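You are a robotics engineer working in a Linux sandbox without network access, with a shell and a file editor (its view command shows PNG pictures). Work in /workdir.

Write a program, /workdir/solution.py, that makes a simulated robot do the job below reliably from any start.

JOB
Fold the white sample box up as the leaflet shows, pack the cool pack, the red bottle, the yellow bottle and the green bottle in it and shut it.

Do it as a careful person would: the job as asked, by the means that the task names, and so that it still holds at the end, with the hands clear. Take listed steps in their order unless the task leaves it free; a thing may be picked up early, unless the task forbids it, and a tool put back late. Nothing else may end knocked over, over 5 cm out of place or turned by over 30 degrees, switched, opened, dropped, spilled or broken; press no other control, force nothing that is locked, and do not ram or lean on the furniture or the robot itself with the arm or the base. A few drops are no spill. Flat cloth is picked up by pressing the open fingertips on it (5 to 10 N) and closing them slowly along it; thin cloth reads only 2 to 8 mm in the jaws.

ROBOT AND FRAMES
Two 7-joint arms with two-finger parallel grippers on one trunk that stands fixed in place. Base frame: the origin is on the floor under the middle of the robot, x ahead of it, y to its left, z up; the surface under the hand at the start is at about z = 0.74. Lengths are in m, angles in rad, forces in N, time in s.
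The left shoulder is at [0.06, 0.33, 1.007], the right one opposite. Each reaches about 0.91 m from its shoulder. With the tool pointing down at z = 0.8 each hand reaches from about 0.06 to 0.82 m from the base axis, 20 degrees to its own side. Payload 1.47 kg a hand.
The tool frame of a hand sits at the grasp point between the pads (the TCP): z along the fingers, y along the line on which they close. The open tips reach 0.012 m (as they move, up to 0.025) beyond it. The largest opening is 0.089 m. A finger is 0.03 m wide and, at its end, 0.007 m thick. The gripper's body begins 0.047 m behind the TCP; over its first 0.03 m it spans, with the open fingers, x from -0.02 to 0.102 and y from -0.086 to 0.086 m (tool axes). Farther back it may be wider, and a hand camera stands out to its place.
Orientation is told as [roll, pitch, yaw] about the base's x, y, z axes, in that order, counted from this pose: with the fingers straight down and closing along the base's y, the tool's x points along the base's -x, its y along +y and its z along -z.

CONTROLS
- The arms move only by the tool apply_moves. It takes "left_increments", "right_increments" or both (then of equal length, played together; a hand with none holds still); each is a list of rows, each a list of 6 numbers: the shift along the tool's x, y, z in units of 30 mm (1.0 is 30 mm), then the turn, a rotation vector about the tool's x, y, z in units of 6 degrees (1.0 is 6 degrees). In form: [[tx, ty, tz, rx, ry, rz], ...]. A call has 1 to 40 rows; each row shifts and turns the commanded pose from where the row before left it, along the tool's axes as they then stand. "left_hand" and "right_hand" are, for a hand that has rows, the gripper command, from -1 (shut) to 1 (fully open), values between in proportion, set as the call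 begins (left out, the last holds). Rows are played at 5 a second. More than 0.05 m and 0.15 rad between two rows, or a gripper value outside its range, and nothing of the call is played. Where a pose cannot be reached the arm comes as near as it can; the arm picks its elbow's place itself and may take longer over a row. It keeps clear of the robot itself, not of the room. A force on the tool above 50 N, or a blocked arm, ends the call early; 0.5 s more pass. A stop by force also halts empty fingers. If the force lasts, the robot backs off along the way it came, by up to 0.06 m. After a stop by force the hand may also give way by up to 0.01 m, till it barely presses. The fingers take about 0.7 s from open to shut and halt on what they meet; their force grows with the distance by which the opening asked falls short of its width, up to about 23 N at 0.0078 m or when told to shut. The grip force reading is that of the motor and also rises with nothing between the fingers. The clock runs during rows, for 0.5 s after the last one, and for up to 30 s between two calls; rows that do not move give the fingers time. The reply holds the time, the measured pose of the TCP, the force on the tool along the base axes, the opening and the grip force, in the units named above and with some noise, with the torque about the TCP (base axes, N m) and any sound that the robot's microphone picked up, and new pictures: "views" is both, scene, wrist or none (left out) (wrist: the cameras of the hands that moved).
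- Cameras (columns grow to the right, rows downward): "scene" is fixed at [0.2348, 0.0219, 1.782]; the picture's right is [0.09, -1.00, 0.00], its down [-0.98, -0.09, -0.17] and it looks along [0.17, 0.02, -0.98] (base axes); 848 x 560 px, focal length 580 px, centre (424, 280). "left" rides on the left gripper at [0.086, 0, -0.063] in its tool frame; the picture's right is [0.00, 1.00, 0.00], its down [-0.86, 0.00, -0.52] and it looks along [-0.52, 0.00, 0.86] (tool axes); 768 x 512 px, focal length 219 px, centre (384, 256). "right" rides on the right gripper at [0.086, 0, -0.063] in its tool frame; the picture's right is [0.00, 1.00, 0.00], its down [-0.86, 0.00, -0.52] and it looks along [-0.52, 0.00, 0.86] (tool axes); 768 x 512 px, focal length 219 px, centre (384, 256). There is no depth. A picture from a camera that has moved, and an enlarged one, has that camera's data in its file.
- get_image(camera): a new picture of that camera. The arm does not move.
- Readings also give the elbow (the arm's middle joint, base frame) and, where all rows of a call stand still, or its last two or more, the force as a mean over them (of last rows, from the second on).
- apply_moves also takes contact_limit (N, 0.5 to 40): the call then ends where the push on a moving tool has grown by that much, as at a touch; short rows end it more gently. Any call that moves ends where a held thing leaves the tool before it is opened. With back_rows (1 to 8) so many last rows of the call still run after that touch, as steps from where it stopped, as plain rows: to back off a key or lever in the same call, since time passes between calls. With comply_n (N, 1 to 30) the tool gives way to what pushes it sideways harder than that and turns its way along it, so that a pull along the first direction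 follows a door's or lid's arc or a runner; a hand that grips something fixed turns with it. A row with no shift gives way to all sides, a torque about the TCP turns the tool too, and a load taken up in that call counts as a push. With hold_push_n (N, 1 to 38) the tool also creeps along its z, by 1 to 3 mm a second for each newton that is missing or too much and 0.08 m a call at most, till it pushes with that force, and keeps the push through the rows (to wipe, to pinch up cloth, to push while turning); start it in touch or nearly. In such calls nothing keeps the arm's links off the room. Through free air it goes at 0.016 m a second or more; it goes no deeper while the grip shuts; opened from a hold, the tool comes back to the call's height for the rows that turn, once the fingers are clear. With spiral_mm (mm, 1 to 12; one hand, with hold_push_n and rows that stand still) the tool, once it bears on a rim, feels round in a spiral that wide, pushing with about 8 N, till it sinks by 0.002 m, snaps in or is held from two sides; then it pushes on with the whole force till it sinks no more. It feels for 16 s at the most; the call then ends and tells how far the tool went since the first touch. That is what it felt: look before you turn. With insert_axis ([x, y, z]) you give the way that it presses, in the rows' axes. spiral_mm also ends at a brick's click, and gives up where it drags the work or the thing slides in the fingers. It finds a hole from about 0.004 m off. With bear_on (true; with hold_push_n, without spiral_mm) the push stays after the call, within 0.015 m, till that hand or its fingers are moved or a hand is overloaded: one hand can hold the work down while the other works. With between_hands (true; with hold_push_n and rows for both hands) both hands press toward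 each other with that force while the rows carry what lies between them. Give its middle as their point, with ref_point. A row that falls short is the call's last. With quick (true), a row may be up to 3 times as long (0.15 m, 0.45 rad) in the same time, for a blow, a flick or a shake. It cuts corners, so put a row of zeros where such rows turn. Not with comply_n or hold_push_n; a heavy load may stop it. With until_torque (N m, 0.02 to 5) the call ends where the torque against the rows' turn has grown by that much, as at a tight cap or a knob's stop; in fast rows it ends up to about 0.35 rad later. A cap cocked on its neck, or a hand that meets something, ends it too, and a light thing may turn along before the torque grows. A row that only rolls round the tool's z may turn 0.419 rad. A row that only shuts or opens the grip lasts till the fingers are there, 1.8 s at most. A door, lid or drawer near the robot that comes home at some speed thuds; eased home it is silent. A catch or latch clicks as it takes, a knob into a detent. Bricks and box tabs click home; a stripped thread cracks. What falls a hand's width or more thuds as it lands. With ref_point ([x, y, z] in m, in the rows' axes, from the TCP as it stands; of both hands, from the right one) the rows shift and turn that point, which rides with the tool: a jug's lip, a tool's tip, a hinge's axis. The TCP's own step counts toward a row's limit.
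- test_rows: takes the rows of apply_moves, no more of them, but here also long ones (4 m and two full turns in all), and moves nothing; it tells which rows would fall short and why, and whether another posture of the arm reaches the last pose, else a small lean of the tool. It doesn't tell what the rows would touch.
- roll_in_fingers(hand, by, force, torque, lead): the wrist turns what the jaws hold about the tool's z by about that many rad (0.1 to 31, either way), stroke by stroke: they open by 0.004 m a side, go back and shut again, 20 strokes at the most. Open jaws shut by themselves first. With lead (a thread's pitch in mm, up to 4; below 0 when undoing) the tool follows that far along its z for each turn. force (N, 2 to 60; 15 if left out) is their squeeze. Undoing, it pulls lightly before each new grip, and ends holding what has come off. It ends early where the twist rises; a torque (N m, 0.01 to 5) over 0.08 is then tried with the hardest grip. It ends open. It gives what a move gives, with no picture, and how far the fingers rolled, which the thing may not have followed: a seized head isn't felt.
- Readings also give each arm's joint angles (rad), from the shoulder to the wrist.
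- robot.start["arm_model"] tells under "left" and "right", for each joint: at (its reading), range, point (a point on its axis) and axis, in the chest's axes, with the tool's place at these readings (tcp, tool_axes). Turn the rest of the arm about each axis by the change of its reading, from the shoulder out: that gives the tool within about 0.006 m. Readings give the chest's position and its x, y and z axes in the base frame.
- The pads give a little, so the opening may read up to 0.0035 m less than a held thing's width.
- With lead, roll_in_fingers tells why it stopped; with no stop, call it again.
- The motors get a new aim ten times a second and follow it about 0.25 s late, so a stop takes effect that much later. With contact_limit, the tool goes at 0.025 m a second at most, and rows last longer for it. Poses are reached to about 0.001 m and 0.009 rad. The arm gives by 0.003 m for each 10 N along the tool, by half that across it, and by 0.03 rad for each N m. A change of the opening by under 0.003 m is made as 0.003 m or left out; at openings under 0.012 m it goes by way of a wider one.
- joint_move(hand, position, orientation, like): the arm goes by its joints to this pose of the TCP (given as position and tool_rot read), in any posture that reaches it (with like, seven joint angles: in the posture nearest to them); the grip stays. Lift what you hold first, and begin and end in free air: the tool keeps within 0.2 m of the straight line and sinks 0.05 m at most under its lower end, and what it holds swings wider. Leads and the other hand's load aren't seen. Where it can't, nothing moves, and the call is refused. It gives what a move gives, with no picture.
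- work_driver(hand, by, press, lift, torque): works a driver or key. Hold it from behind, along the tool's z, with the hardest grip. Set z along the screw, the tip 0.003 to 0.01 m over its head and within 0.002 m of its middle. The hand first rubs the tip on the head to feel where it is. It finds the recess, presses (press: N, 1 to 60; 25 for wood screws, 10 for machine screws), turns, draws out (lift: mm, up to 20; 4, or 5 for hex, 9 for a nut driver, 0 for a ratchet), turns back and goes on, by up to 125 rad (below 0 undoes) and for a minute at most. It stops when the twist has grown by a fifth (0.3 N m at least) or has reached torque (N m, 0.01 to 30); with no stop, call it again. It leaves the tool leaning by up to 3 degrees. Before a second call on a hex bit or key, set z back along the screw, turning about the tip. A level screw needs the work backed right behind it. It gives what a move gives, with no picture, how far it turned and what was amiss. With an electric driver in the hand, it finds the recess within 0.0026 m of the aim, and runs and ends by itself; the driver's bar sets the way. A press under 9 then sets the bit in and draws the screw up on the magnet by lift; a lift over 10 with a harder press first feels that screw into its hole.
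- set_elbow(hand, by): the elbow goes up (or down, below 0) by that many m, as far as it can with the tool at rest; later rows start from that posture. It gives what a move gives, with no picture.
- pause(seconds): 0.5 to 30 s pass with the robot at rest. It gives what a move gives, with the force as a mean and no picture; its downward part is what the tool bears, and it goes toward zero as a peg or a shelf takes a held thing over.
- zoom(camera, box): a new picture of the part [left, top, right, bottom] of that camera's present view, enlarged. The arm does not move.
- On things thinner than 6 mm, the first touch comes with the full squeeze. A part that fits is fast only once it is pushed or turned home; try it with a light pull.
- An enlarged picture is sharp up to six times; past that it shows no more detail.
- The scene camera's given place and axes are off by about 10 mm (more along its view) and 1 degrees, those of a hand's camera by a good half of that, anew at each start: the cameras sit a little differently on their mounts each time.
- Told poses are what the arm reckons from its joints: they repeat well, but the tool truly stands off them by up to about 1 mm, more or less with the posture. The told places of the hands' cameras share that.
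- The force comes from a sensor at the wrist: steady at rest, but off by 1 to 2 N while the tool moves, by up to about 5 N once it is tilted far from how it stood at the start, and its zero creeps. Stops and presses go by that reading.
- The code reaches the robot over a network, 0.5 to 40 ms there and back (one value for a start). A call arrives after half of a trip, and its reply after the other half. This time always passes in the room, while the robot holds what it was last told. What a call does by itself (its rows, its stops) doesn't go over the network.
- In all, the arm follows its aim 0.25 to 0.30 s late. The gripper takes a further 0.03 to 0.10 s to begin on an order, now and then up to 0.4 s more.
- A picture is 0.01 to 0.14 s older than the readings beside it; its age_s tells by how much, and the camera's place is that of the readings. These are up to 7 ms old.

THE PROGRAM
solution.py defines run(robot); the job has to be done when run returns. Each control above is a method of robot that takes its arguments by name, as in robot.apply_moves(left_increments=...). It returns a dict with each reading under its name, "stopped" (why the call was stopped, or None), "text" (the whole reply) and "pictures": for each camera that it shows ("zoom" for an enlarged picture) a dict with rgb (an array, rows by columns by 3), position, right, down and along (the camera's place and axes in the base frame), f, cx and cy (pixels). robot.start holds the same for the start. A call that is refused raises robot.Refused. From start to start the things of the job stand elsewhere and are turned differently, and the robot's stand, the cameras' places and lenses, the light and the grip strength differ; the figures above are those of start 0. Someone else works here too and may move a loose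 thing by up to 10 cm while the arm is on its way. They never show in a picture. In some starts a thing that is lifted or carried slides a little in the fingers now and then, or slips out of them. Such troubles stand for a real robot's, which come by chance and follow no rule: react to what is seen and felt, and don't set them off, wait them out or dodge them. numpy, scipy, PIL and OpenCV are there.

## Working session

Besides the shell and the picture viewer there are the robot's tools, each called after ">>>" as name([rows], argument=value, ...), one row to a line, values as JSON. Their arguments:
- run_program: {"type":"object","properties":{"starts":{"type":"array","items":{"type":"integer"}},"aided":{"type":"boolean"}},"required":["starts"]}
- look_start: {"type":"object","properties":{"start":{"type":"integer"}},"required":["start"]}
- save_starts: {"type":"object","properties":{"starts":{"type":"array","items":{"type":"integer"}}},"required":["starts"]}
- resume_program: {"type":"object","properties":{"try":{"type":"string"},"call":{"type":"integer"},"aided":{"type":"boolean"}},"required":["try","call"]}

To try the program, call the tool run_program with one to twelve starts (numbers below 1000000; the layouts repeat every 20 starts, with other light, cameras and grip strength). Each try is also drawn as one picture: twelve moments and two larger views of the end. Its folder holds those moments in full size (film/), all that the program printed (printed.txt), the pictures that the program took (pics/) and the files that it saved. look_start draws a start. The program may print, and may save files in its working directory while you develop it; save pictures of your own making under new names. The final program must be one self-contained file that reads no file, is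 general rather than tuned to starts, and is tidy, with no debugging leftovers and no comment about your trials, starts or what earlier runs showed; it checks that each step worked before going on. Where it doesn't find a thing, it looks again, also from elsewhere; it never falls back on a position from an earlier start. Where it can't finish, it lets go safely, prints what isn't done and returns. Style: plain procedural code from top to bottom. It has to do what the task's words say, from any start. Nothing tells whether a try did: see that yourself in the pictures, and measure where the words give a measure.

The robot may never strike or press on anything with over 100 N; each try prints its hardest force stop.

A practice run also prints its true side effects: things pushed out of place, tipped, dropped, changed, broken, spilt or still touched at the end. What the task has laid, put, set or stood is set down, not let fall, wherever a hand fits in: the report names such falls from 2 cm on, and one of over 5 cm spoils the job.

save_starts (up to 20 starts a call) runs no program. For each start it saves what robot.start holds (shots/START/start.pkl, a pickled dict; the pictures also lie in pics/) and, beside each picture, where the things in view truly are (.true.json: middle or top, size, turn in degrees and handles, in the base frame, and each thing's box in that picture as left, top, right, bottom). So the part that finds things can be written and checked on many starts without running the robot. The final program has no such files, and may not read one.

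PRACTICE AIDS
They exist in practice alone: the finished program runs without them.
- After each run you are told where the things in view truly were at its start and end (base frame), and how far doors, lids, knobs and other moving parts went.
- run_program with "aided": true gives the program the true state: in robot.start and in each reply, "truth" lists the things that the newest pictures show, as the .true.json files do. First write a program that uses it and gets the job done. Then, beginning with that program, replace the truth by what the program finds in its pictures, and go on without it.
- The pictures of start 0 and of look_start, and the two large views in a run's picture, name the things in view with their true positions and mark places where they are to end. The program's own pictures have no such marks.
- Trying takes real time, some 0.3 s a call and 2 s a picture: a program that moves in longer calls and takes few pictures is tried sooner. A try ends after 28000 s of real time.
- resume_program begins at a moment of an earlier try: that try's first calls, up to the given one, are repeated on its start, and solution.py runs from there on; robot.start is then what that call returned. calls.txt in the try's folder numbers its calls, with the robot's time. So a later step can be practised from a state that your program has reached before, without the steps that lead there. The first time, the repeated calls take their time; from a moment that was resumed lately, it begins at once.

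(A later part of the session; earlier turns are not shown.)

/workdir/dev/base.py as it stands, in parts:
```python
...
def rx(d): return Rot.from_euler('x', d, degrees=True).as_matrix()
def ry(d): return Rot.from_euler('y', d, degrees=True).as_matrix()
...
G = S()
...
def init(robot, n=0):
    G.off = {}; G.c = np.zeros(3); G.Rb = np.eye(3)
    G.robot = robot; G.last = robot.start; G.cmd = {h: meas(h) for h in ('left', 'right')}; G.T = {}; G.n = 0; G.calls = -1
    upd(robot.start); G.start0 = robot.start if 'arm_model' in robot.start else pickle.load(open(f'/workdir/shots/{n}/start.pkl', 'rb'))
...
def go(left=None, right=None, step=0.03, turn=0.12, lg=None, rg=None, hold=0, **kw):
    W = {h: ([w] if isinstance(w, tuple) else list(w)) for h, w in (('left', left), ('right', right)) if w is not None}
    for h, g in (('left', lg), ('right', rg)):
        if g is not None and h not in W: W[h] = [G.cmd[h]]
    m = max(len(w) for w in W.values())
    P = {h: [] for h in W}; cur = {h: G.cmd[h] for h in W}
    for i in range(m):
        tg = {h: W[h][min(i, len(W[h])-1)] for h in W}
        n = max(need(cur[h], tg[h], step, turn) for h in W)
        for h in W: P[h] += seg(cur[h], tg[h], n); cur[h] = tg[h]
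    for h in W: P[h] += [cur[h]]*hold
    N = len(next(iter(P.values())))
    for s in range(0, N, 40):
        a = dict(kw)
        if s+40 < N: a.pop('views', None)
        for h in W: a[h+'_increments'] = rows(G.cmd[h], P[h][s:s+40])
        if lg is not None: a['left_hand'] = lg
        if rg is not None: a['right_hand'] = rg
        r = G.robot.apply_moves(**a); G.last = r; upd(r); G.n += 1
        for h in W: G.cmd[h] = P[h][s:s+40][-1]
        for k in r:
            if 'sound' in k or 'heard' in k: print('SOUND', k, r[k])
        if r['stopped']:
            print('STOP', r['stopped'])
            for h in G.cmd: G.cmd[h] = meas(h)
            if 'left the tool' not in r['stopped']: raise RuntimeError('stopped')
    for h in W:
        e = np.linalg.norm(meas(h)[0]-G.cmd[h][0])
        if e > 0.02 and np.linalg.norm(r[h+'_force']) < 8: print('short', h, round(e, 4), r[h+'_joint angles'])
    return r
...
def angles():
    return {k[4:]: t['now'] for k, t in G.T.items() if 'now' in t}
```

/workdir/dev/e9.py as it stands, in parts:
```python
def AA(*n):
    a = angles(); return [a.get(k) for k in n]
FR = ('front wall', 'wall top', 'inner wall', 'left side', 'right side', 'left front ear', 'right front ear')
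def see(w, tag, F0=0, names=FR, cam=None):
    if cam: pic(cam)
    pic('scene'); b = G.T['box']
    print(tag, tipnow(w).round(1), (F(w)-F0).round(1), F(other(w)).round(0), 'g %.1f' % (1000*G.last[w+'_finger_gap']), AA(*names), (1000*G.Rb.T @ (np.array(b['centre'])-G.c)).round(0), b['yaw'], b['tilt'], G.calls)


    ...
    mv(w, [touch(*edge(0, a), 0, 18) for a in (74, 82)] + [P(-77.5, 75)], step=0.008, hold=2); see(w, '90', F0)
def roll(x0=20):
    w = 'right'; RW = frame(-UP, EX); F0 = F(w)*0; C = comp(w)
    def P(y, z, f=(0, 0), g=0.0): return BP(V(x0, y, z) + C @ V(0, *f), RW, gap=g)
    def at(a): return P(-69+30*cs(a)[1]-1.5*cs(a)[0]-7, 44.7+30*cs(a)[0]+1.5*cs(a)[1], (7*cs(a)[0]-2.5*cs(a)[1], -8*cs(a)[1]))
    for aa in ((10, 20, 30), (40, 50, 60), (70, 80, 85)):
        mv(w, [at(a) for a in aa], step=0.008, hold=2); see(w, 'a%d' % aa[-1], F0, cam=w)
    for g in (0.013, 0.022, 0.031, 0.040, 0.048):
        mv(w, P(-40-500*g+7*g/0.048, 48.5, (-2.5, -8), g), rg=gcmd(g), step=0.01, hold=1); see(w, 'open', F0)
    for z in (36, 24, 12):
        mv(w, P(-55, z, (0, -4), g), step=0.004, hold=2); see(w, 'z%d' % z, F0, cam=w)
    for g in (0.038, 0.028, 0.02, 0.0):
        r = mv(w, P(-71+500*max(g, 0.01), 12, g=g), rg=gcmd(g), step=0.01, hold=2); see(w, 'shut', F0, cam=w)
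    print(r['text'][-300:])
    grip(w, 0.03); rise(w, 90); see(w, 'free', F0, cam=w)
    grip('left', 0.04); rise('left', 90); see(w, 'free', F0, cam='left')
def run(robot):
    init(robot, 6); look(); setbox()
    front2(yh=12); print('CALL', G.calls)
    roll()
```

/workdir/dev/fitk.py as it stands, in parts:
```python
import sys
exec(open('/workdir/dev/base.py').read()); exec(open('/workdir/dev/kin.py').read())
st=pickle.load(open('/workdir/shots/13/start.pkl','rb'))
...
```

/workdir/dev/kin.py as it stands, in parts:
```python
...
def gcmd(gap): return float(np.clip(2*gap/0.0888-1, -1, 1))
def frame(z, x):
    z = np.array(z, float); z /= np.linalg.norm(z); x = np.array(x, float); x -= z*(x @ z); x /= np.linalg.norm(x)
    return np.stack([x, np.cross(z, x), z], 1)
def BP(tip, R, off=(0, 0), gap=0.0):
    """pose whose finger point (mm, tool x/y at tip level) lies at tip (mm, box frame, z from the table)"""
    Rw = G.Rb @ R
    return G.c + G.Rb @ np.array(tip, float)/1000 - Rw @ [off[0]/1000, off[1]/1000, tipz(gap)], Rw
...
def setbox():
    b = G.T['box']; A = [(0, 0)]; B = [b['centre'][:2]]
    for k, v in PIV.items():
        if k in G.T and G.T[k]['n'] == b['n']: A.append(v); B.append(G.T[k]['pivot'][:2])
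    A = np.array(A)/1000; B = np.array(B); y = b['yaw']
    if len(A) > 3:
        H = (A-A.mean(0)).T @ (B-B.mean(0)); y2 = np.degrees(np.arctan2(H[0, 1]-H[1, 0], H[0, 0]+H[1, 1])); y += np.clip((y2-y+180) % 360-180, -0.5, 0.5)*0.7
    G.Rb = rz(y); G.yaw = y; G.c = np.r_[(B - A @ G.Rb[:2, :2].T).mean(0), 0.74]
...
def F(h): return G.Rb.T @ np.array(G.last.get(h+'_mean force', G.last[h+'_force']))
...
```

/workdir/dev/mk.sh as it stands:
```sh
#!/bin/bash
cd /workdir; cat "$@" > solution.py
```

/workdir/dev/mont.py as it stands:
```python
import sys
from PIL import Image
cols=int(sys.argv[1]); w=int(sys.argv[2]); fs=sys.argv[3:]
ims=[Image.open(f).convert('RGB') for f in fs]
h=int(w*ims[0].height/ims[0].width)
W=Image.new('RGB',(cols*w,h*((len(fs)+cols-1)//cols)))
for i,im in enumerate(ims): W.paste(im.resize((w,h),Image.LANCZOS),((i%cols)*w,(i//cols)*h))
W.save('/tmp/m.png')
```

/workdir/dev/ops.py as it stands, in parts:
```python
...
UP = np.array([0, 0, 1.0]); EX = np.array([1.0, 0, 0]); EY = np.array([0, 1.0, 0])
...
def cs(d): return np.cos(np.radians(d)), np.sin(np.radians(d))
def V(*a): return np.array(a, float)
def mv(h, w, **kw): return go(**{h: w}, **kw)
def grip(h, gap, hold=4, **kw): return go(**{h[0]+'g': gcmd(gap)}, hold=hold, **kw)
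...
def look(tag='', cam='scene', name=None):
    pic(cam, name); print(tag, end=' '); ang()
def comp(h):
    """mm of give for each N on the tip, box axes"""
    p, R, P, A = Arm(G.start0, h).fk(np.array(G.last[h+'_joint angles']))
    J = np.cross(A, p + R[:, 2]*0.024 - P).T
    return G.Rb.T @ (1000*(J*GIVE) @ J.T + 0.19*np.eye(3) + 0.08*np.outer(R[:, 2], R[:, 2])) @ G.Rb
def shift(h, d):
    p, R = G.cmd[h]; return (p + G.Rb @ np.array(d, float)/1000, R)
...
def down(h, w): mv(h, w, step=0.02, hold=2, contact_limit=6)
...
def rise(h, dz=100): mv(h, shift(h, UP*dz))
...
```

View /tmp/m.png

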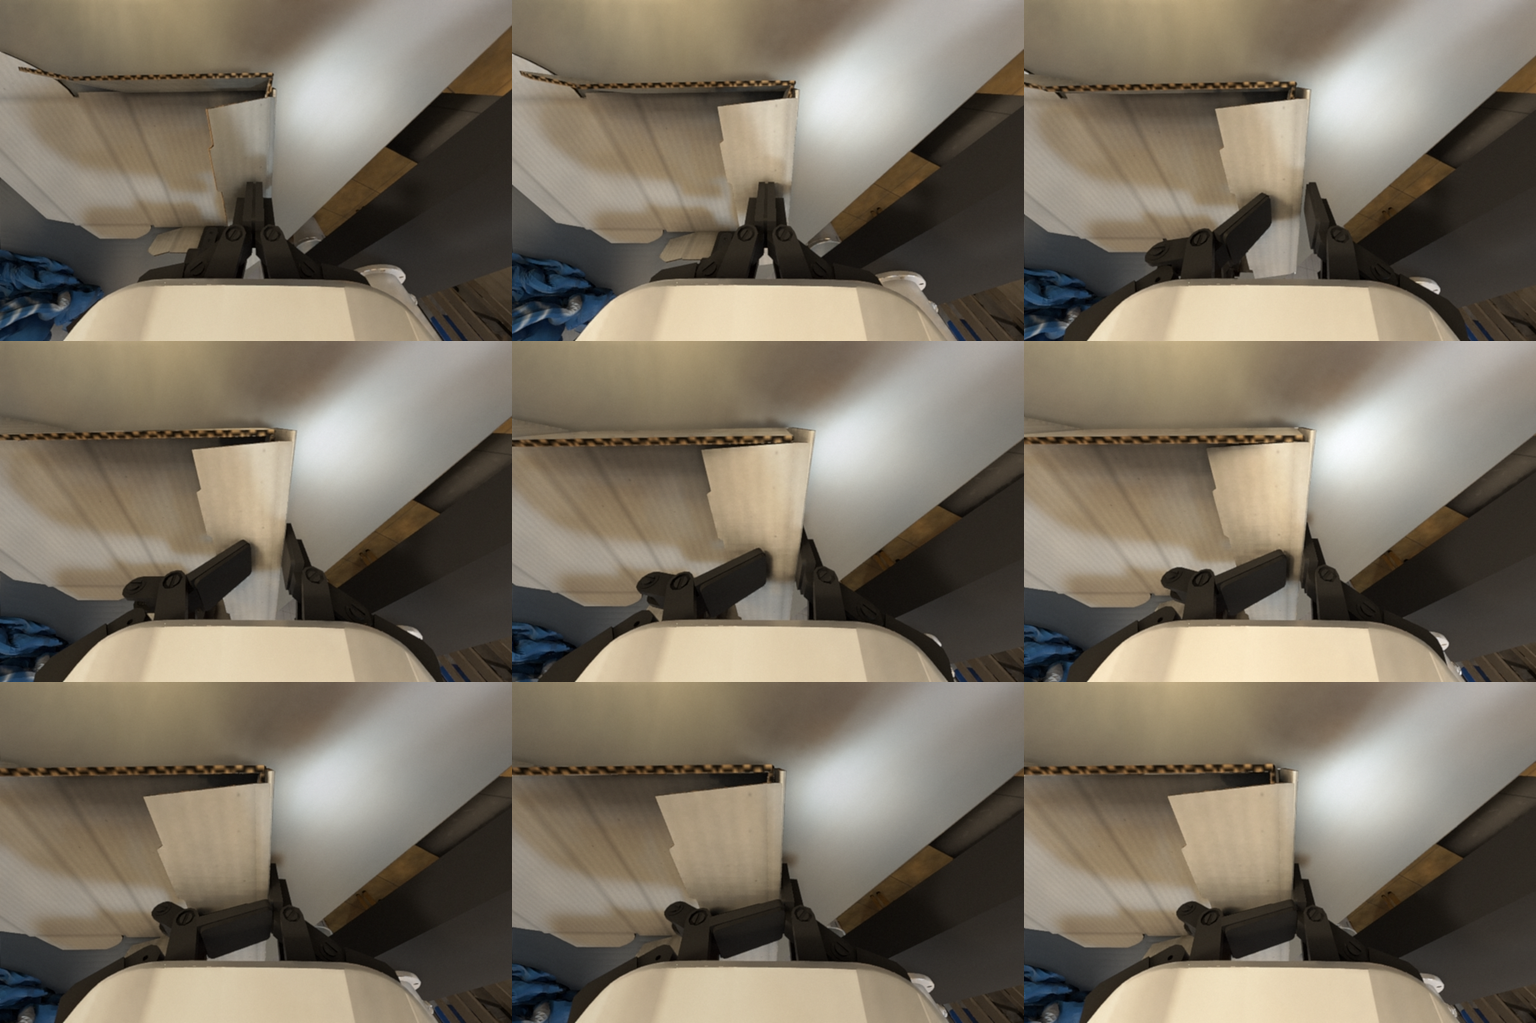

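```bash
cd /workdir; python3 - <<'E'
s=open('dev/e9.py').read()
a=s.index("def roll")
s=s[:a]+'''def roll(x0=20):
    w = 'right'; RW = frame(-UP, EX); F0 = F(w)*0; C = comp(w)
    def P(y, z, f=(0, 0), g=0.0, t=0): return BP(V(x0, y, z) + C @ V(0, *f), rx(t) @ RW, gap=g)
    def at(a): return P(-69+32*cs(a)[1]-1.5*cs(a)[0]-7, 44.7+32*cs(a)[0]+1.5*cs(a)[1], (5*cs(a)[0]-3*cs(a)[1], -8*cs(a)[1]))
    mv(w, [at(a) for a in range(10, 91, 10)], step=0.008, hold=2); see(w, 'a90', F0)
    mv(w, [P(-41, 38, (-3, -8)), P(-45, 31, (-3, -8))], step=0.005, hold=2); see(w, 'a120', F0, cam=w)
    mv(w, [at(a) for a in (90, 70, 50, 30)] + [P(-80, 80), P(-125, 85)], step=0.012, hold=2); see(w, 'free', F0, cam=w)
    g = 0.042
    def T(y, z, f=(0, 0), g=g, t=0):
        c, s = cs(t); return P(y-500*g*c, z-500*g*s, f, g, t)
    mv(w, T(-100, 80, t=20), rg=gcmd(g), hold=3); print('CALL', G.calls)
    mv(w, [T(-80, 72, t=20), T(-62, 66, (1, -1), t=15)], step=0.006, hold=2); see(w, 'p1', F0, cam=w)
    mv(w, [T(-48, 58, (1, -2), t=10), T(-37, 47, (0, -4))], step=0.006, hold=2); see(w, 'p2', F0, cam=w)
    mv(w, [T(-36, 30, (0, -7))], step=0.006, hold=2); see(w, 'p3', F0, cam=w)
    for g, z in ((0.034, 22), (0.026, 16), (0.018, 13)):
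        mv(w, T(-76+1000*g, z, (0, -4), g), rg=gcmd(g), step=0.004, hold=2); see(w, 'shut', F0, cam=w)
    r = mv(w, P(-65.6, 12, g=0.01), rg=-1, step=0.004, hold=3); see(w, 'shut', F0, cam=w)
    grip(w, 0.03); rise(w, 90); see(w, 'free', F0, cam=w)
    grip('left', 0.04); rise('left', 90); see(w, 'free', F0, cam='left')
def run(robot):
    init(robot, 6); look(); setbox()
    G.c = G.c - G.Rb @ V(0, 0.001, 0)
    roll()
'''
open('dev/e9.py','w').write(s)
s=open('dev/base.py').read()
s=s.replace("            if 'sound' in k or 'heard' in k: print('SOUND', k, r[k])","            if 'sound' in k or 'heard' in k: print('SOUND', k, r[k])\n        if any(k in r['text'] for k in ('click', 'sound', 'heard', 'thud')): print('TEXT', [l for l in r['text'].split('\\n') if any(k in l for k in ('click', 'sound', 'heard', 'thud'))])")
open('dev/base.py','w').write(s)
E
dev/mk.sh dev/base.py dev/kin.py dev/ops.py dev/e9.py
```

```text
(no output)
```

>>> resume_program(try="runs/027_start6", call=94, aided=true)

```text
start 6: the program ran to its end; ended at 202 s after 39 calls; force stops 0; side effects: lab box inner is still touched; picture: runs/028_start6/film.png
truly, at the start (base frame, m): white sample box middle [0.473, 0.152, 0.741], turned -4.0 degrees; cool pack middle [0.52, -0.296, 0.758], turned -68.0 degrees; white sample box inside top [0.473, 0.154, 0.743], turned -4.0 degrees; red bottle middle [0.421, -0.214, 0.763], turned -68.0 degrees; yellow bottle middle [0.477, -0.191, 0.763], turned -68.0 degrees; green bottle middle [0.532, -0.168, 0.763], turned -68.0 degrees; white sample board middle [0.497, -0.24, 0.744], turned -68.0 degrees; white sample box front wall middle [0.466, 0.061, 0.741], turned to -0.0 degrees (shut 90.0, open 0.0); white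 sample box left side middle [0.355, 0.16, 0.741], turned to 0.0 degrees (shut 90.0, open 0.0); white sample box wall top middle [0.465, 0.037, 0.741], turned to -0.0 degrees (shut 90.0, open 0.0); white sample box back wall middle [0.479, 0.243, 0.741], turned to -0.0 degrees (shut 90.0, open 0.0); white sample box left front ear middle [0.349, 0.067, 0.741], turned to -0.0 degrees (shut 90.0, open 0.0); white sample box inner wall middle [0.463, 0.012, 0.741], turned to 0.0 degrees (shut 90.0, open 0.0); white sample box left back ear middle [0.361, 0.25, 0.741], turned to 0.0 degrees (shut 90.0, open 0.0); white sample box right side middle [0.591, 0.144, 0.741], turned to 0.0 degrees (shut 90.0, open 0.0); white sample box right front ear middle [0.584, 0.051, 0.741], turned to -0.0 degrees (shut 90.0, open 0.0)
truly, at the end (base frame, m): white sample box middle [0.453, 0.228, 0.742], turned -63.0 degrees; cool pack middle [0.52, -0.296, 0.758], turned -68.0 degrees; white sample box inside top [0.454, 0.229, 0.743], turned -63.0 degrees; red bottle middle [0.421, -0.214, 0.763], turned -68.0 degrees; yellow bottle middle [0.477, -0.191, 0.763], turned -68.0 degrees; green bottle middle [0.532, -0.168, 0.763], turned -68.0 degrees; white sample box inner wall middle [0.378, 0.189, 0.802], turned to 11.2 degrees (shut 90.0, open 0.0); white sample box wall top middle [0.369, 0.185, 0.779], turned to 49.8 degrees (shut 90.0, open 0.0); white sample box front wall middle [0.38, 0.19, 0.759], turned to 53.1 degrees (shut 90.0, open 0.0); white sample box right front ear middle [0.429, 0.131, 0.769], turned to 89.3 degrees (shut 90.0, open 0.0); white sample box left side middle [0.406, 0.318, 0.763], turned to 77.6 degrees (shut 90.0, open 0.0); white sample box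 left front ear middle [0.36, 0.264, 0.768], turned to 88.8 degrees (shut 90.0, open 0.0); white sample box left back ear middle [0.481, 0.366, 0.76], turned to -22.3 degrees (shut 90.0, open 0.0); white sample box right side middle [0.5, 0.138, 0.763], turned to 76.0 degrees (shut 90.0, open 0.0); white sample box back wall middle [0.534, 0.27, 0.742], turned to -0.0 degrees (shut 90.0, open 0.0); white sample box right back ear middle [0.581, 0.175, 0.761], turned to -11.3 degrees (shut 90.0, open 0.0)
truly, parts that move: white sample box front wall turns from 90 (shut) to 0 (open) degrees: -0 at the start, -0 to 91.5 on the way, 53.1 at the end; white sample box left side turns from 90 (shut) to 0 (open) degrees: 0 at the start, 0 to 92 on the way, 77.6 at the end; white sample box wall top turns from 90 (shut) to 0 (open) degrees: -0 at the start, -0 to 88.1 on the way, 49.8 at the end; white sample box back wall turns from 90 (shut) to 0 (open) degrees: -0 at the start, -0 to 5.5 on the way, -0 at the end; white sample box left front ear turns from 90 (shut) to 0 (open) degrees: -0 at the start, -0 to 109.9 on the way, 88.8 at the end; white sample box inner wall turns from 90 (shut) to 0 (open) degrees: 0 at the start, 0 to 29.1 on the way, 11.2 at the end; white sample box left back ear turns from 90 (shut) to 0 (open) degrees: 0 at the start, -22.3 to 0 on the way, -22.3 at the end; white sample box right side turns from 90 (shut) to 0 (open) degrees: 0 at the start, 0 to 92.1 on the way, 76 at the end
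     {'left side': 91.0, 'inner wall': 5.3, 'wall top': 6.2, 'front wall': 88.2, 'left back ear': -22.3, 'left front ear': 90.3, 'right front ear': 89.2, 'right side': 76.0, 'left lid wing': 0.5} [454. 229. 743.] -62.0 1 t 173 call 1
a90 [ 21.6 -44.   47.8] [ 2.7 -0.5  9.8] [0. 2. 8.] g 0.0 [91.4, 76.9, 11.0, 89.9, 86.6, 108.6, 110.1] [0. 2. 1.] -62.0 0 3
a120 [ 20.2 -41.9  44.2] [ 5.3 -5.7 25.8] [0. 3. 7.] g 0.0 [91.5, 85.6, 9.8, 90.3, 90.5, 109.9, 110.8] [0. 2. 1.] -62.0 0 6
free [  19.9 -124.7   84.8] [ 0.3  0.3 -0.3] [-1.  2.  9.] g 0.0 [50.9, 44.7, 1.5, 89.9, 76.0, 90.3, 89.3] [ 0. -0.  1.] -63.0 0 9
CALL 10
p1 [ 19.9 -82.4  59.5] [-0.1  0.1  1.3] [-0.  1.  8.] g 41.6 [71.7, 64.8, 3.8, 89.9, 76.0, 90.3, 89.3] [ 0. -0.  1.] -63.0 0 13
p2 [ 20.2 -57.3  45.9] [-0.3  0.7  4.6] [0. 0. 8.] g 42.0 [90.6, 82.1, 7.4, 89.8, 87.5, 90.3, 116.2] [ 0. -0.  1.] -63.0 0 16
p3 [ 20.2 -50.5  37. ] [-0.9  6.3 13.1] [0. 0. 8.] g 44.8 [90.4, 88.1, 9.2, 89.8, 91.8, 90.3, 116.1] [ 0. -0.  1.] -63.0 0 19
shut [ 20.3 -51.3  37.3] [ 3.2 -0.1 22.3] [1. 1. 7.] g 41.6 [90.3, 86.0, 13.5, 89.8, 91.9, 90.3, 115.0] [ 0. -0.  1.] -63.0 0 22
shut [ 20.3 -51.8  37.4] [ 3.8  1.8 29.3] [1. 1. 6.] g 40.8 [90.3, 84.8, 15.6, 89.8, 91.9, 90.3, 114.1] [ 0. -0.  1.] -63.0 0 25
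shut [ 20.2 -52.6  37.8] [ 4.3  4.2 31.8] [1. 1. 6.] g 38.4 [90.2, 83.2, 18.9, 89.8, 91.9, 90.3, 112.9] [ 0. -0.  1.] -63.0 0 28
shut [ 20.2 -53.2  37.5] [ 6.7 -1.3 32.8] [1. 1. 6.] g 36.4 [90.3, 80.3, 24.4, 89.8, 92.0, 90.3, 111.5] [ 0. -0.  1.] -63.0 0 31
STOP stopped in row 3 (right hand): the held thing left the tool; the commanded pose is now the measured one
free [ 21.1 -65.7  74.5] [ 0.1  0.2 -0.1] [-0. -0.  1.] g 30.0 [53.6, 50.3, 11.2, 89.9, 76.0, 88.8, 89.3] [ 1. -2.  2.] -63.0 0 35
free [ 21.  -65.7  74.4] [ 0.2  0.4 -0.2] [ 0. -0.  0.] g 30.0 [53.1, 49.8, 11.2, 77.6, 76.0, 88.8, 89.3] [ 0. -0.  2.] -63.0 0 39
```

```bash
cd /workdir; python3 - <<'E'
s=open('dev/e9.py').read()
a=s.index("    def at(a): return P(-69+32"); b=s.index("    g = 0.042")
s=s[:a]+'''    def at(a, r): return P(-69+r*cs(a)[1]-1.5*cs(a)[0]-7, 44.7+r*cs(a)[0]+1.5*cs(a)[1], (4*cs(a)[0], -5*cs(a)[1]))
    mv(w, [at(a, r) for a, r in ((10, 32), (20, 34), (30, 37), (40, 40), (50, 43), (60, 46))] + [P(-28, 63, (1, -5))], step=0.008, hold=2); see(w, 'a70', F0, cam=w)
    def dn(a, fz): return P(-65.5+32*cs(a)[0]+7, 46-32*cs(a)[1], (-2, fz))
    mv(w, [P(-27, 54, (-2, -6)), dn(0, -6)], step=0.005, hold=2); see(w, 'd0', F0, cam=w)
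    for a in (15, 30, 45, 55):
        mv(w, [dn(a, -9)], step=0.005, hold=2); see(w, 'd%d' % a, F0, cam=w)
    mv(w, [dn(30, 0), dn(0, 0), P(-45, 70), P(-80, 85), P(-125, 85)], step=0.012, hold=2); see(w, 'free', F0, cam=w)
'''+s[b:]
s=s.replace("[T(-80, 72, t=20), T(-62, 66, (1, -1), t=15)]","[T(-76, 72, t=20), T(-56, 62, (1, -1), t=15)]").replace("[T(-48, 58, (1, -2), t=10), T(-37, 47, (0, -4))]","[T(-42, 54, (1, -2), t=10), T(-35, 44, (0, -4))]")
s=s.replace("def AA(*n):\n    a = angles(); return [a.get(k) for k in n]","def AA(*n):\n    return [G.T['box '+k]['now'] if 'box '+k in G.T and G.T['box '+k]['n'] >= G.calls-1 else None for k in n]")
open('dev/e9.py','w').write(s)
E
dev/mk.sh dev/base.py dev/kin.py dev/ops.py dev/e9.py
```

```text
(no output)
```

>>> resume_program(try="runs/027_start6", call=94, aided=true)

```text
start 6: the program ran to its end; ended at 211 s after 52 calls; force stops 0; side effects: none; picture: runs/029_start6/film.png
truly, at the start (base frame, m): white sample box middle [0.473, 0.152, 0.741], turned -4.0 degrees; cool pack middle [0.52, -0.296, 0.758], turned -68.0 degrees; white sample box inside top [0.473, 0.154, 0.743], turned -4.0 degrees; red bottle middle [0.421, -0.214, 0.763], turned -68.0 degrees; yellow bottle middle [0.477, -0.191, 0.763], turned -68.0 degrees; green bottle middle [0.532, -0.168, 0.763], turned -68.0 degrees; white sample board middle [0.497, -0.24, 0.744], turned -68.0 degrees; white sample box front wall middle [0.466, 0.061, 0.741], turned to -0.0 degrees (shut 90.0, open 0.0); white sample box left side middle [0.355, 0.16, 0.741], turned to 0.0 degrees (shut 90.0, open 0.0); white sample box wall top middle [0.465, 0.037, 0.741], turned to -0.0 degrees (shut 90.0, open 0.0); white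 sample box back wall middle [0.479, 0.243, 0.741], turned to -0.0 degrees (shut 90.0, open 0.0); white sample box left front ear middle [0.349, 0.067, 0.741], turned to -0.0 degrees (shut 90.0, open 0.0); white sample box inner wall middle [0.463, 0.012, 0.741], turned to 0.0 degrees (shut 90.0, open 0.0); white sample box left back ear middle [0.361, 0.25, 0.741], turned to 0.0 degrees (shut 90.0, open 0.0); white sample box right side middle [0.591, 0.144, 0.741], turned to 0.0 degrees (shut 90.0, open 0.0); white sample box right front ear middle [0.584, 0.051, 0.741], turned to -0.0 degrees (shut 90.0, open 0.0)
truly, at the end (base frame, m): white sample box middle [0.452, 0.228, 0.742], turned -63.0 degrees; cool pack middle [0.52, -0.296, 0.758], turned -68.0 degrees; white sample box inside top [0.454, 0.229, 0.743], turned -63.0 degrees; red bottle middle [0.421, -0.214, 0.763], turned -68.0 degrees; yellow bottle middle [0.477, -0.191, 0.763], turned -68.0 degrees; green bottle middle [0.532, -0.168, 0.763], turned -68.0 degrees; white sample box inner wall middle [0.383, 0.192, 0.796], turned to 36.4 degrees (shut 90.0, open 0.0); white sample box wall top middle [0.368, 0.184, 0.779], turned to 51.7 degrees (shut 90.0, open 0.0); white sample box left side middle [0.406, 0.318, 0.763], turned to 77.7 degrees (shut 90.0, open 0.0); white sample box front wall middle [0.379, 0.19, 0.759], turned to 52.4 degrees (shut 90.0, open 0.0); white sample box right front ear middle [0.427, 0.13, 0.769], turned to 87.4 degrees (shut 90.0, open 0.0); white sample box left front ear middle [0.36, 0.264, 0.768], turned to 90.3 degrees (shut 90.0, open 0.0); white sample box left back ear middle [0.48, 0.366, 0.76], turned to -22.3 degrees (shut 90.0, open 0.0); white sample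 box right side middle [0.499, 0.137, 0.763], turned to 76.0 degrees (shut 90.0, open 0.0); white sample box back wall middle [0.533, 0.269, 0.742], turned to -0.0 degrees (shut 90.0, open 0.0); white sample box right back ear middle [0.581, 0.175, 0.761], turned to -11.3 degrees (shut 90.0, open 0.0)
truly, parts that move: white sample box front wall turns from 90 (shut) to 0 (open) degrees: -0 at the start, -0 to 91.7 on the way, 52.4 at the end; white sample box left side turns from 90 (shut) to 0 (open) degrees: 0 at the start, 0 to 91 on the way, 77.7 at the end; white sample box wall top turns from 90 (shut) to 0 (open) degrees: -0 at the start, -0 to 97.3 on the way, 51.7 at the end; white sample box back wall turns from 90 (shut) to 0 (open) degrees: -0 at the start, -0 to 0.2 on the way, -0 at the end; white sample box left front ear turns from 90 (shut) to 0 (open) degrees: -0 at the start, -0 to 115.1 on the way, 90.3 at the end; white sample box inner wall turns from 90 (shut) to 0 (open) degrees: 0 at the start, 0 to 68.9 on the way, 36.4 at the end; white sample box left back ear turns from 90 (shut) to 0 (open) degrees: 0 at the start, -22.3 to 0 on the way, -22.3 at the end; white sample box right side turns from 90 (shut) to 0 (open) degrees: 0 at the start, 0 to 92.6 on the way, 76 at the end
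     {'left side': 91.0, 'inner wall': 5.3, 'wall top': 6.2, 'front wall': 88.2, 'left back ear': -22.3, 'left front ear': 90.3, 'right front ear': 89.2, 'right side': 76.0, 'left lid wing': 0.5} [454. 229. 743.] -62.0 1 t 173 call 1
a70 [ 19.5 -28.5  62.1] [ 0.3 -2.6  2.7] [0. 2. 8.] g 0.0 [91.7, 56.3, 12.0, 89.7, 79.5, 115.1, 105.6] [1. 3. 1.] -62.0 0 4
d0 [ 19.5 -26.3  46.3] [-0.7  1.7  4.6] [1. 2. 8.] g 0.0 [90.8, 78.6, 12.3, 89.7, 87.3, 95.4, 109.0] [1. 3. 1.] -62.0 0 7
d15 [ 19.6 -26.7  39.7] [-0.4  0.8  8.7] [1. 2. 8.] g 0.0 [90.7, 88.6, 12.5, 89.6, 91.8, 92.3, 107.7] [1. 3. 1.] -62.0 0 10
d30 [ 19.7 -26.9  38.3] [ 0.5  2.  16.2] [1. 2. 8.] g 0.0 [90.7, 87.8, 15.4, 89.6, 91.9, 92.3, 106.8] [1. 3. 1.] -62.0 0 13
d45 [ 19.5 -27.9  36.3] [ 0.9  5.4 20.5] [1. 2. 8.] g 0.0 [90.6, 84.9, 23.0, 89.6, 91.9, 91.5, 105.1] [1. 3. 1.] -62.0 0 16
d55 [ 19.7 -38.5  19.6] [-1.1  3.9  6. ] [1. 1. 8.] g 0.0 [88.3, 97.3, 52.3, 89.9, 90.6, 89.5, 89.5] [1. 0. 1.] -63.0 0 19
free [  20.  -124.4   85.4] [ 0.3  0.5 -0.2] [0. 1. 7.] g 0.0 [51.7, 51.6, 24.9, 89.8, 76.0, 89.4, 86.4] [ 1. -2.  1.] -63.0 0 22
CALL 23
p1 [ 19.9 -75.5  56.2] [0.1 0.1 0.5] [ 0. -0.  7.] g 41.6 [64.0, 63.9, 28.0, 89.9, 76.0, 89.4, 86.4] [ 1. -2.  1.] -63.0 0 26
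p2 [ 20.5 -55.2  44.5] [-0.1  1.7  4.5] [ 0. -0.  7.] g 42.0 [85.5, 68.3, 32.9, 89.9, 87.8, 89.4, 117.9] [ 1. -2.  1.] -63.0 0 29
p3 [ 20.8 -52.8  38.1] [ 2.   0.4 15.5] [0. 0. 6.] g 44.0 [87.2, 69.2, 37.8, 89.9, 92.4, 89.4, 119.4] [ 1. -2.  1.] -63.0 0 32
shut [ 20.6 -52.8  37.2] [ 4.4 -2.6 23.3] [0. 1. 6.] g 39.2 [89.7, 55.7, 53.7, 89.9, 92.6, 89.6, 119.3] [ 1. -2.  1.] -63.0 0 35
shut [ 20.3 -53.5  37. ] [ 4.  -1.  29.6] [1. 1. 6.] g 36.0 [90.9, 48.8, 61.8, 89.7, 92.6, 97.3, 118.8] [ 1. -2.  1.] -63.0 0 38
shut [ 20.2 -53.7  36.6] [ 3.3  5.1 29.8] [1. 1. 6.] g 36.4 [90.9, 48.0, 63.2, 89.8, 92.6, 98.2, 118.2] [ 1. -2.  1.] -63.0 0 41
shut [ 20.2 -53.6  36.6] [ 5.4  0.1 30.1] [1. 1. 5.] g 35.6 [91.5, 43.5, 68.9, 89.7, 92.5, 110.2, 117.5] [ 1. -2.  1.] -63.0 0 44
short right 0.028 [1.063, 0.681, -0.112, 1.574, 0.08, 0.855, 2.014]
STOP stopped in row 3 (right hand): the held thing left the tool; the commanded pose is now the measured one
free [ 20.  -64.8 101.8] [-0.4  0.5 -0.3] [-0. -0.  2.] g 30.0 [52.4, 51.7, 36.4, 90.1, 76.0, 90.3, 87.4] [-0. -1.  2.] -63.0 0 48
free [ 19.8 -64.8 101.7] [ 0.   0.7 -0.3] [-0. -0.  0.] g 30.0 [52.4, 51.7, 36.4, 77.7, 76.0, 90.3, 87.4] [-0. -1.  2.] -63.0 0 52
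```

```bash
cd /workdir; python3 - <<'E'
s=open('dev/e9.py').read()
a=s.index("    def dn(a, fz)"); b=s.index("def run(robot)")
s=s[:a]+'''    def dn(a, fy, fz, t=0, r=33):
        c, s = cs(t); return P(-63.5+r*cs(a)[0]+1.5*cs(a)[1]+7*c, 46-r*cs(a)[1]-7*s, (fy, fz), t=-t)
    mv(w, [P(-27, 54, (-2, -6)), dn(0, -3, -6)], step=0.005, hold=2); see(w, 'd0', F0, cam=w)
    for a, fy, fz, t in ((20, -4, -12, 0), (40, -4, -14, 0), (55, -5, -7, 5), (68, -5, -4, 14), (80, -5, -3, 22), (90, -5, -2, 25), (98, -6, -2, 25)):
        mv(w, [dn(a, fy, fz, t)], step=0.004, turn=0.05, hold=2); see(w, 'd%d' % a, F0, cam=w)
    mv(w, [dn(75, 0, 0, 25)], step=0.004, hold=2); see(w, 'back', F0, cam=w)
    mv(w, [dn(40, 0, 0, 10), dn(0, 0, 0), P(-65, 90)], step=0.008, hold=2); see(w, 'free', F0, cam=w)
    grip('left', 0.04); rise('left', 90); see(w, 'free', F0, cam='left')
'''+s[b:]
open('dev/e9.py','w').write(s)
E
dev/mk.sh dev/base.py dev/kin.py dev/ops.py dev/e9.py
```

```text
(no output)
```

>>> resume_program(try="runs/027_start6", call=94, aided=true)

```text
start 6: the program ran to its end; ended at 199 s after 38 calls; force stops 0; side effects: none; picture: runs/030_start6/film.png
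truly, at the start (base frame, m): white sample box middle [0.473, 0.152, 0.741], turned -4.0 degrees; cool pack middle [0.52, -0.296, 0.758], turned -68.0 degrees; white sample box inside top [0.473, 0.154, 0.743], turned -4.0 degrees; red bottle middle [0.421, -0.214, 0.763], turned -68.0 degrees; yellow bottle middle [0.477, -0.191, 0.763], turned -68.0 degrees; green bottle middle [0.532, -0.168, 0.763], turned -68.0 degrees; white sample board middle [0.497, -0.24, 0.744], turned -68.0 degrees; white sample box front wall middle [0.466, 0.061, 0.741], turned to -0.0 degrees (shut 90.0, open 0.0); white sample box left side middle [0.355, 0.16, 0.741], turned to 0.0 degrees (shut 90.0, open 0.0); white sample box wall top middle [0.465, 0.037, 0.741], turned to -0.0 degrees (shut 90.0, open 0.0); white sample box back wall middle [0.479, 0.243, 0.741], turned to -0.0 degrees (shut 90.0, open 0.0); white sample box left front ear middle [0.349, 0.067, 0.741], turned to -0.0 degrees (shut 90.0, open 0.0); white sample box inner wall middle [0.463, 0.012, 0.741], turned to 0.0 degrees (shut 90.0, open 0.0); white sample box left back ear middle [0.361, 0.25, 0.741], turned to 0.0 degrees (shut 90.0, open 0.0); white sample box right side middle [0.591, 0.144, 0.741], turned to 0.0 degrees (shut 90.0, open 0.0); white sample box right front ear middle [0.584, 0.051, 0.741], turned to -0.0 degrees (shut 90.0, open 0.0)
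truly, at the end (base frame, m): white sample box middle [0.45, 0.226, 0.742], turned -63.0 degrees; cool pack middle [0.52, -0.296, 0.758], turned -68.0 degrees; white sample box inside top [0.451, 0.226, 0.743], turned -63.0 degrees; red bottle middle [0.421, -0.214, 0.763], turned -68.0 degrees; yellow bottle middle [0.477, -0.191, 0.763], turned -68.0 degrees; green bottle middle [0.532, -0.168, 0.763], turned -68.0 degrees; white sample box inner wall middle [0.381, 0.191, 0.795], turned to 33.5 degrees (shut 90.0, open 0.0); white sample box wall top middle [0.366, 0.183, 0.779], turned to 56.7 degrees (shut 90.0, open 0.0); white sample box left side middle [0.404, 0.316, 0.763], turned to 77.7 degrees (shut 90.0, open 0.0); white sample box front wall middle [0.376, 0.189, 0.759], turned to 52.2 degrees (shut 90.0, open 0.0); white sample box right front ear middle [0.423, 0.128, 0.769], turned to 84.5 degrees (shut 90.0, open 0.0); white sample box left front ear middle [0.357, 0.263, 0.768], turned to 89.4 degrees (shut 90.0, open 0.0); white sample box left back ear middle [0.479, 0.364, 0.76], turned to -22.3 degrees (shut 90.0, open 0.0); white sample box right side middle [0.496, 0.135, 0.763], turned to 76.0 degrees (shut 90.0, open 0.0); white sample box back wall middle [0.531, 0.266, 0.742], turned to -0.0 degrees (shut 90.0, open 0.0); white sample box left lid wing middle [0.561, 0.403, 0.742], turned to 0.5 degrees (shut 90.0, open 0.0)
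truly, parts that move: white sample box front wall turns from 90 (shut) to 0 (open) degrees: -0 at the start, -0 to 91.7 on the way, 52.2 at the end; white sample box left side turns from 90 (shut) to 0 (open) degrees: 0 at the start, 0 to 91 on the way, 77.7 at the end; white sample box wall top turns from 90 (shut) to 0 (open) degrees: -0 at the start, -0 to 97.4 on the way, 56.7 at the end; white sample box back wall turns from 90 (shut) to 0 (open) degrees: -0 at the start, -0 to -0 on the way, -0 at the end; white sample box left front ear turns from 90 (shut) to 0 (open) degrees: -0 at the start, -0 to 115.1 on the way, 89.4 at the end; white sample box inner wall turns from 90 (shut) to 0 (open) degrees: 0 at the start, 0 to 60.7 on the way, 33.5 at the end; white sample box left back ear turns from 90 (shut) to 0 (open) degrees: 0 at the start, -22.3 to 0 on the way, -22.3 at the end; white sample box right side turns from 90 (shut) to 0 (open) degrees: 0 at the start, 0 to 92 on the way, 76 at the end
     {'left side': 91.0, 'inner wall': 5.3, 'wall top': 6.2, 'front wall': 88.2, 'left back ear': -22.3, 'left front ear': 90.3, 'right front ear': 89.2, 'right side': 76.0, 'left lid wing': 0.5} [454. 229. 743.] -62.0 1 t 173 call 1
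a70 [ 19.4 -28.4  62.5] [-0.1 -2.7  2.5] [0. 3. 8.] g 0.0 [91.7, 55.9, 12.0, 89.7, 79.5, 115.1, 105.3] [1. 3. 1.] -62.0 0 4
d0 [ 19.3 -25.3  45.5] [ 0.7 -0.8  4.6] [-1.  3.  8.] g 0.0 [91.2, 79.3, 12.1, 89.8, 87.8, 104.0, 109.1] [1. 3. 1.] -62.0 0 7
d20 [ 19.2 -26.2  37.4] [ 1.3 -1.8 13.7] [0. 3. 8.] g 0.0 [91.3, 81.2, 24.6, 90.4, 91.8, 103.2, 108.0] [1. 3. 1.] -62.0 0 10
d40 [ 19.4 -28.8  31.7] [ 1.5  0.3 21.3] [-0.  3.  8.] g 0.0 [91.2, 71.0, 49.0, 90.3, 92.0, 100.8, 104.0] [1. 3. 1.] -62.0 0 13
d55 [ 20.3 -37.1  17.4] [-0.6  4.3  3.2] [ 2. -1.  8.] g 0.0 [88.0, 96.7, 45.6, 89.9, 90.0, 89.5, 89.5] [ 2. -2.  1.] -63.0 0 16
d68 [ 19.9 -42.4  14.1] [-0.1  4.6  3.2] [ 1. -2.  9.] g 0.0 [88.2, 97.4, 51.2, 89.9, 90.0, 89.5, 89.5] [ 1. -4.  1.] -64.0 0 19
d80 [ 19.7 -50.3  11.5] [-0.1  5.5  3.5] [ 1. -4. 10.] g 0.0 [88.5, 97.4, 60.1, 89.9, 90.0, 89.5, 89.5] [ 1. -6.  1.] -64.0 0 22
d90 [ 19.7 -52.7  11.6] [-3.6 10.2  1.6] [ 1. -6. 10.] g 0.0 [88.5, 97.3, 60.3, 89.9, 90.0, 89.5, 89.5] [ 1. -7.  1.] -65.0 0 25
d98 [ 19.7 -56.2  12.2] [-3.5 12.5  1.2] [ 2. -8. 12.] g 0.0 [88.5, 97.1, 60.6, 89.9, 89.9, 89.5, 89.5] [  1. -11.   1.] -66.0 0 28
back [ 20.6 -54.6  12.2] [-2.3  5.7  2.1] [ 1. -7. 11.] g 0.0 [88.5, 97.0, 60.7, 90.0, 90.0, 89.5, 89.5] [  1. -10.   1.] -65.0 0 31
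free [ 21.8 -77.8  86.8] [ 0.1  0.5 -0.2] [ 0. -2. 10.] g 0.0 [52.2, 56.7, 33.5, 89.9, 76.0, 89.4, 84.5] [ 1. -4.  1.] -63.0 0 34
free [ 21.7 -77.6  86.6] [ 0.1  0.7 -0.1] [0. 1. 0.] g 0.0 [52.2, 56.7, 33.5, 77.7, 76.0, 89.4, 84.5] [ 1. -4.  2.] -63.0 0 38
```

```bash
cd /workdir; python3 - <<'E'
s=open('dev/e9.py').read()
a=s.index("    mv(w, [P(-27, 54, (-2, -6))"); b=s.index("def run(robot)")
s=s[:a]+'''    mv(w, [P(-27, 54, (-2, -6)), dn(0, -3, -6), dn(20, -4, -12), dn(40, -4, -14), dn(55, -5, -7, 5), dn(64, -5, -4, 10)], step=0.004, turn=0.05, hold=2); see(w, 'd64', F0, cam=w)
    RS = ry(10) @ rx(-12) @ RW
    mv(w, BP(V(x0, -38, 7)+C @ V(0, -4, -3), RS), step=0.003, turn=0.05, hold=2); see(w, 'low', F0, cam=w)
    mv(w, BP(V(x0, -38, 7)+C @ V(0, -1, -18), RS), step=0.003, hold=2); see(w, 'stop', F0, cam=w)
    h = 'left'; RL = ry(-12) @ frame(-UP, -EX)
    grip(h, 0.03); mv(h, shift(h, V(-10, 0, 60))); see(w, 'let go', F0, cam=w); print('CALL', G.calls)
    g = 0.055
    mv(h, BP([-66, -53, 70], RL, gap=g), lg=gcmd(g), hold=2); FL = F(h); print(G.last['left_joint angles'])
    down(h, BP([-62, -53, 10], RL, gap=g)); see(h, 'over', FL, cam=h)
    for g in (0.04, 0.028):
        mv(h, BP([-62, -72+500*g, 10], RL, gap=g), lg=gcmd(g), step=0.004, hold=1)
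    see(h, 'hold', FL, cam=h)
    mv(w, [BP(V(x0, -36, 8), RS), BP(V(x0+20, -25, 80), RS)], step=0.01); see(h, 'alone', FL, cam=h)
    mv(h, BP([-62, -65.6, 10], RL, gap=0.01), lg=-1, step=0.003, hold=4); see(h, 'shut', FL, cam=h); print(G.last['left_grasp_force'])
    grip(h, 0.03); rise(h, 90); see(w, 'free', F0, cam=h)
'''+s[b:]
s=s.replace("def roll(x0=20)","def roll(x0=25)")
open('dev/e9.py','w').write(s)
E
dev/mk.sh dev/base.py dev/kin.py dev/ops.py dev/e9.py
```

```text
(no output)
```

>>> resume_program(try="runs/027_start6", call=94, aided=true)

```text
start 6: the program ran to its end; ended at 207 s after 35 calls; force stops 0; side effects: none; picture: runs/031_start6/film.png
truly, at the start (base frame, m): white sample box middle [0.473, 0.152, 0.741], turned -4.0 degrees; cool pack middle [0.52, -0.296, 0.758], turned -68.0 degrees; white sample box inside top [0.473, 0.154, 0.743], turned -4.0 degrees; red bottle middle [0.421, -0.214, 0.763], turned -68.0 degrees; yellow bottle middle [0.477, -0.191, 0.763], turned -68.0 degrees; green bottle middle [0.532, -0.168, 0.763], turned -68.0 degrees; white sample board middle [0.497, -0.24, 0.744], turned -68.0 degrees; white sample box front wall middle [0.466, 0.061, 0.741], turned to -0.0 degrees (shut 90.0, open 0.0); white sample box left side middle [0.355, 0.16, 0.741], turned to 0.0 degrees (shut 90.0, open 0.0); white sample box wall top middle [0.465, 0.037, 0.741], turned to -0.0 degrees (shut 90.0, open 0.0); white sample box back wall middle [0.479, 0.243, 0.741], turned to -0.0 degrees (shut 90.0, open 0.0); white sample box left front ear middle [0.349, 0.067, 0.741], turned to -0.0 degrees (shut 90.0, open 0.0); white sample box inner wall middle [0.463, 0.012, 0.741], turned to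 0.0 degrees (shut 90.0, open 0.0); white sample box left back ear middle [0.361, 0.25, 0.741], turned to 0.0 degrees (shut 90.0, open 0.0); white sample box right side middle [0.591, 0.144, 0.741], turned to 0.0 degrees (shut 90.0, open 0.0); white sample box right front ear middle [0.584, 0.051, 0.741], turned to -0.0 degrees (shut 90.0, open 0.0)
truly, at the end (base frame, m): white sample box middle [0.453, 0.228, 0.742], turned -63.0 degrees; cool pack middle [0.52, -0.296, 0.758], turned -68.0 degrees; white sample box inside top [0.455, 0.228, 0.743], turned -63.0 degrees; red bottle middle [0.421, -0.214, 0.763], turned -68.0 degrees; yellow bottle middle [0.477, -0.191, 0.763], turned -68.0 degrees; green bottle middle [0.532, -0.168, 0.763], turned -68.0 degrees; white sample box wall top middle [0.394, 0.197, 0.785], turned to 78.0 degrees (shut 90.0, open 0.0); white sample box right front ear middle [0.426, 0.135, 0.764], turned to 89.5 degrees (shut 90.0, open 0.0); white sample box right side middle [0.498, 0.141, 0.763], turned to 88.4 degrees (shut 90.0, open 0.0); white sample box inner wall middle [0.398, 0.199, 0.765], turned to 100.9 degrees (shut 90.0, open 0.0); white sample box front wall middle [0.392, 0.196, 0.763], turned to 89.4 degrees (shut 90.0, open 0.0); white sample box left side middle [0.409, 0.314, 0.763], turned to 88.4 degrees (shut 90.0, open 0.0); white sample box right back ear middle [0.579, 0.178, 0.763], turned to -11.3 degrees (shut 90.0, open 0.0); white sample box back wall middle [0.534, 0.269, 0.742], turned to -0.0 degrees (shut 90.0, open 0.0); white sample box left back ear middle [0.483, 0.363, 0.763], turned to -22.3 degrees (shut 90.0, open 0.0); white sample box lid middle [0.61, 0.308, 0.741], turned to 0.0 degrees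 (shut 90.0, open 0.0)
truly, parts that move: white sample box front wall turns from 90 (shut) to 0 (open) degrees: -0 at the start, -0 to 91.7 on the way, 89.4 at the end; white sample box left side turns from 90 (shut) to 0 (open) degrees: 0 at the start, 0 to 91 on the way, 88.4 at the end; white sample box wall top turns from 90 (shut) to 0 (open) degrees: -0 at the start, -0 to 96.8 on the way, 78 at the end; white sample box back wall turns from 90 (shut) to 0 (open) degrees: -0 at the start, -0 to -0 on the way, -0 at the end; white sample box left front ear turns from 90 (shut) to 0 (open) degrees: -0 at the start, -0 to 114.2 on the way, 89.5 at the end; white sample box inner wall turns from 90 (shut) to 0 (open) degrees: 0 at the start, 0 to 108.8 on the way, 100.9 at the end; white sample box left back ear turns from 90 (shut) to 0 (open) degrees: 0 at the start, -22.3 to 0 on the way, -22.3 at the end; white sample box right side turns from 90 (shut) to 0 (open) degrees: 0 at the start, 0 to 90 on the way, 88.4 at the end
     {'left side': 91.0, 'inner wall': 5.3, 'wall top': 6.2, 'front wall': 88.2, 'left back ear': -22.3, 'left front ear': 90.3, 'right front ear': 89.2, 'right side': 76.0, 'left lid wing': 0.5} [454. 229. 743.] -62.0 1 t 173 call 1
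a70 [ 24.5 -29.1  61.6] [-0.4 -2.9  2.9] [1. 2. 8.] g 0.0 [91.7, 56.1, 12.3, 89.5, 79.5, 114.2, 105.5] [1. 4. 1.] -62.0 0 4
d64 [ 24.8 -40.1  15.5] [-0.3  4.8  3. ] [ 1. -1. 10.] g 0.0 [87.7, 89.2, 58.3, 89.8, 89.2, 89.4, 89.4] [ 1. -3.  1.] -64.0 0 7
low [ 25.2 -38.5   6.4] [0.4 3.1 2.6] [ 1. -1. 10.] g 0.0 [88.3, 95.4, 57.1, 89.8, 89.7, 89.5, 89.5] [ 1. -3.  1.] -64.0 0 10
stop [ 25.3 -38.4   5.5] [ 0.4  0.2 15.9] [ 1. -0.  9.] g 0.0 [88.4, 96.2, 57.1, 89.9, 89.9, 89.5, 89.5] [ 1. -3.  1.] -64.0 0 13
let go [ 25.2 -38.4   5.4] [ 0.6 -0.1 16.3] [ 0. -0.  0.] g 0.0 [88.3, 96.3, 57.0, 89.9, 89.9, 89.5, 89.5] [ 1. -3.  1.] -64.0 0 17
CALL 17
[-0.079, -0.321, 0.239, 2.841, 0.487, 0.552, 1.799]
over [-63.8 -55.5   6.6] [-0.2 -0.5  1. ] [ 0. -0. 16.] g 54.8 [88.4, 96.4, 56.8, 89.9, 89.9, None, None] [ 1. -3.  1.] -64.0 0 21
hold [-63.4 -60.2   6.3] [-0.5  2.3  2.6] [ 0.  0. 16.] g 28.4 [88.5, 96.8, 60.5, 90.0, 90.0, None, None] [ 1. -3.  1.] -64.0 0 25
alone [-63.3 -60.9   6.2] [-0.3  0.6  3.4] [ 0.  1. -0.] g 28.8 [88.4, 96.4, 58.6, 89.9, 89.9, None, None] [ 1. -4.  1.] -63.0 0 28
shut [-63.  -68.4   6.9] [ 0.  -0.2  3.6] [-0.  1. -0.] g 9.2 [90.2, 71.4, 108.8, 88.2, 88.2, 89.7, None] [ 0. -2.  1.] -62.0 0 31
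20.9
free [ 45.1 -25.2  79.8] [ 0.1  0.5 -0.1] [ 0. -0.  0.] g 0.0 [89.4, 78.0, 100.9, 88.4, 88.4, None, None] [ 0. -0.  2.] -63.0 0 35
```

```bash
cd /workdir; python3 dev/mont.py 2 768 $(ls runs/031_start6/pics/*left.png | tail -2) runs/031_start6/film/11*.png $(ls runs/031_start6/pics/*right.png | tail -1); tail -3 runs/031_start6/calls.txt; grep -ril click runs/031_start6/*.txt
```

```text
127 206.5 s apply_moves
128 206.5 s get_image
129 206.5 s get_image
```

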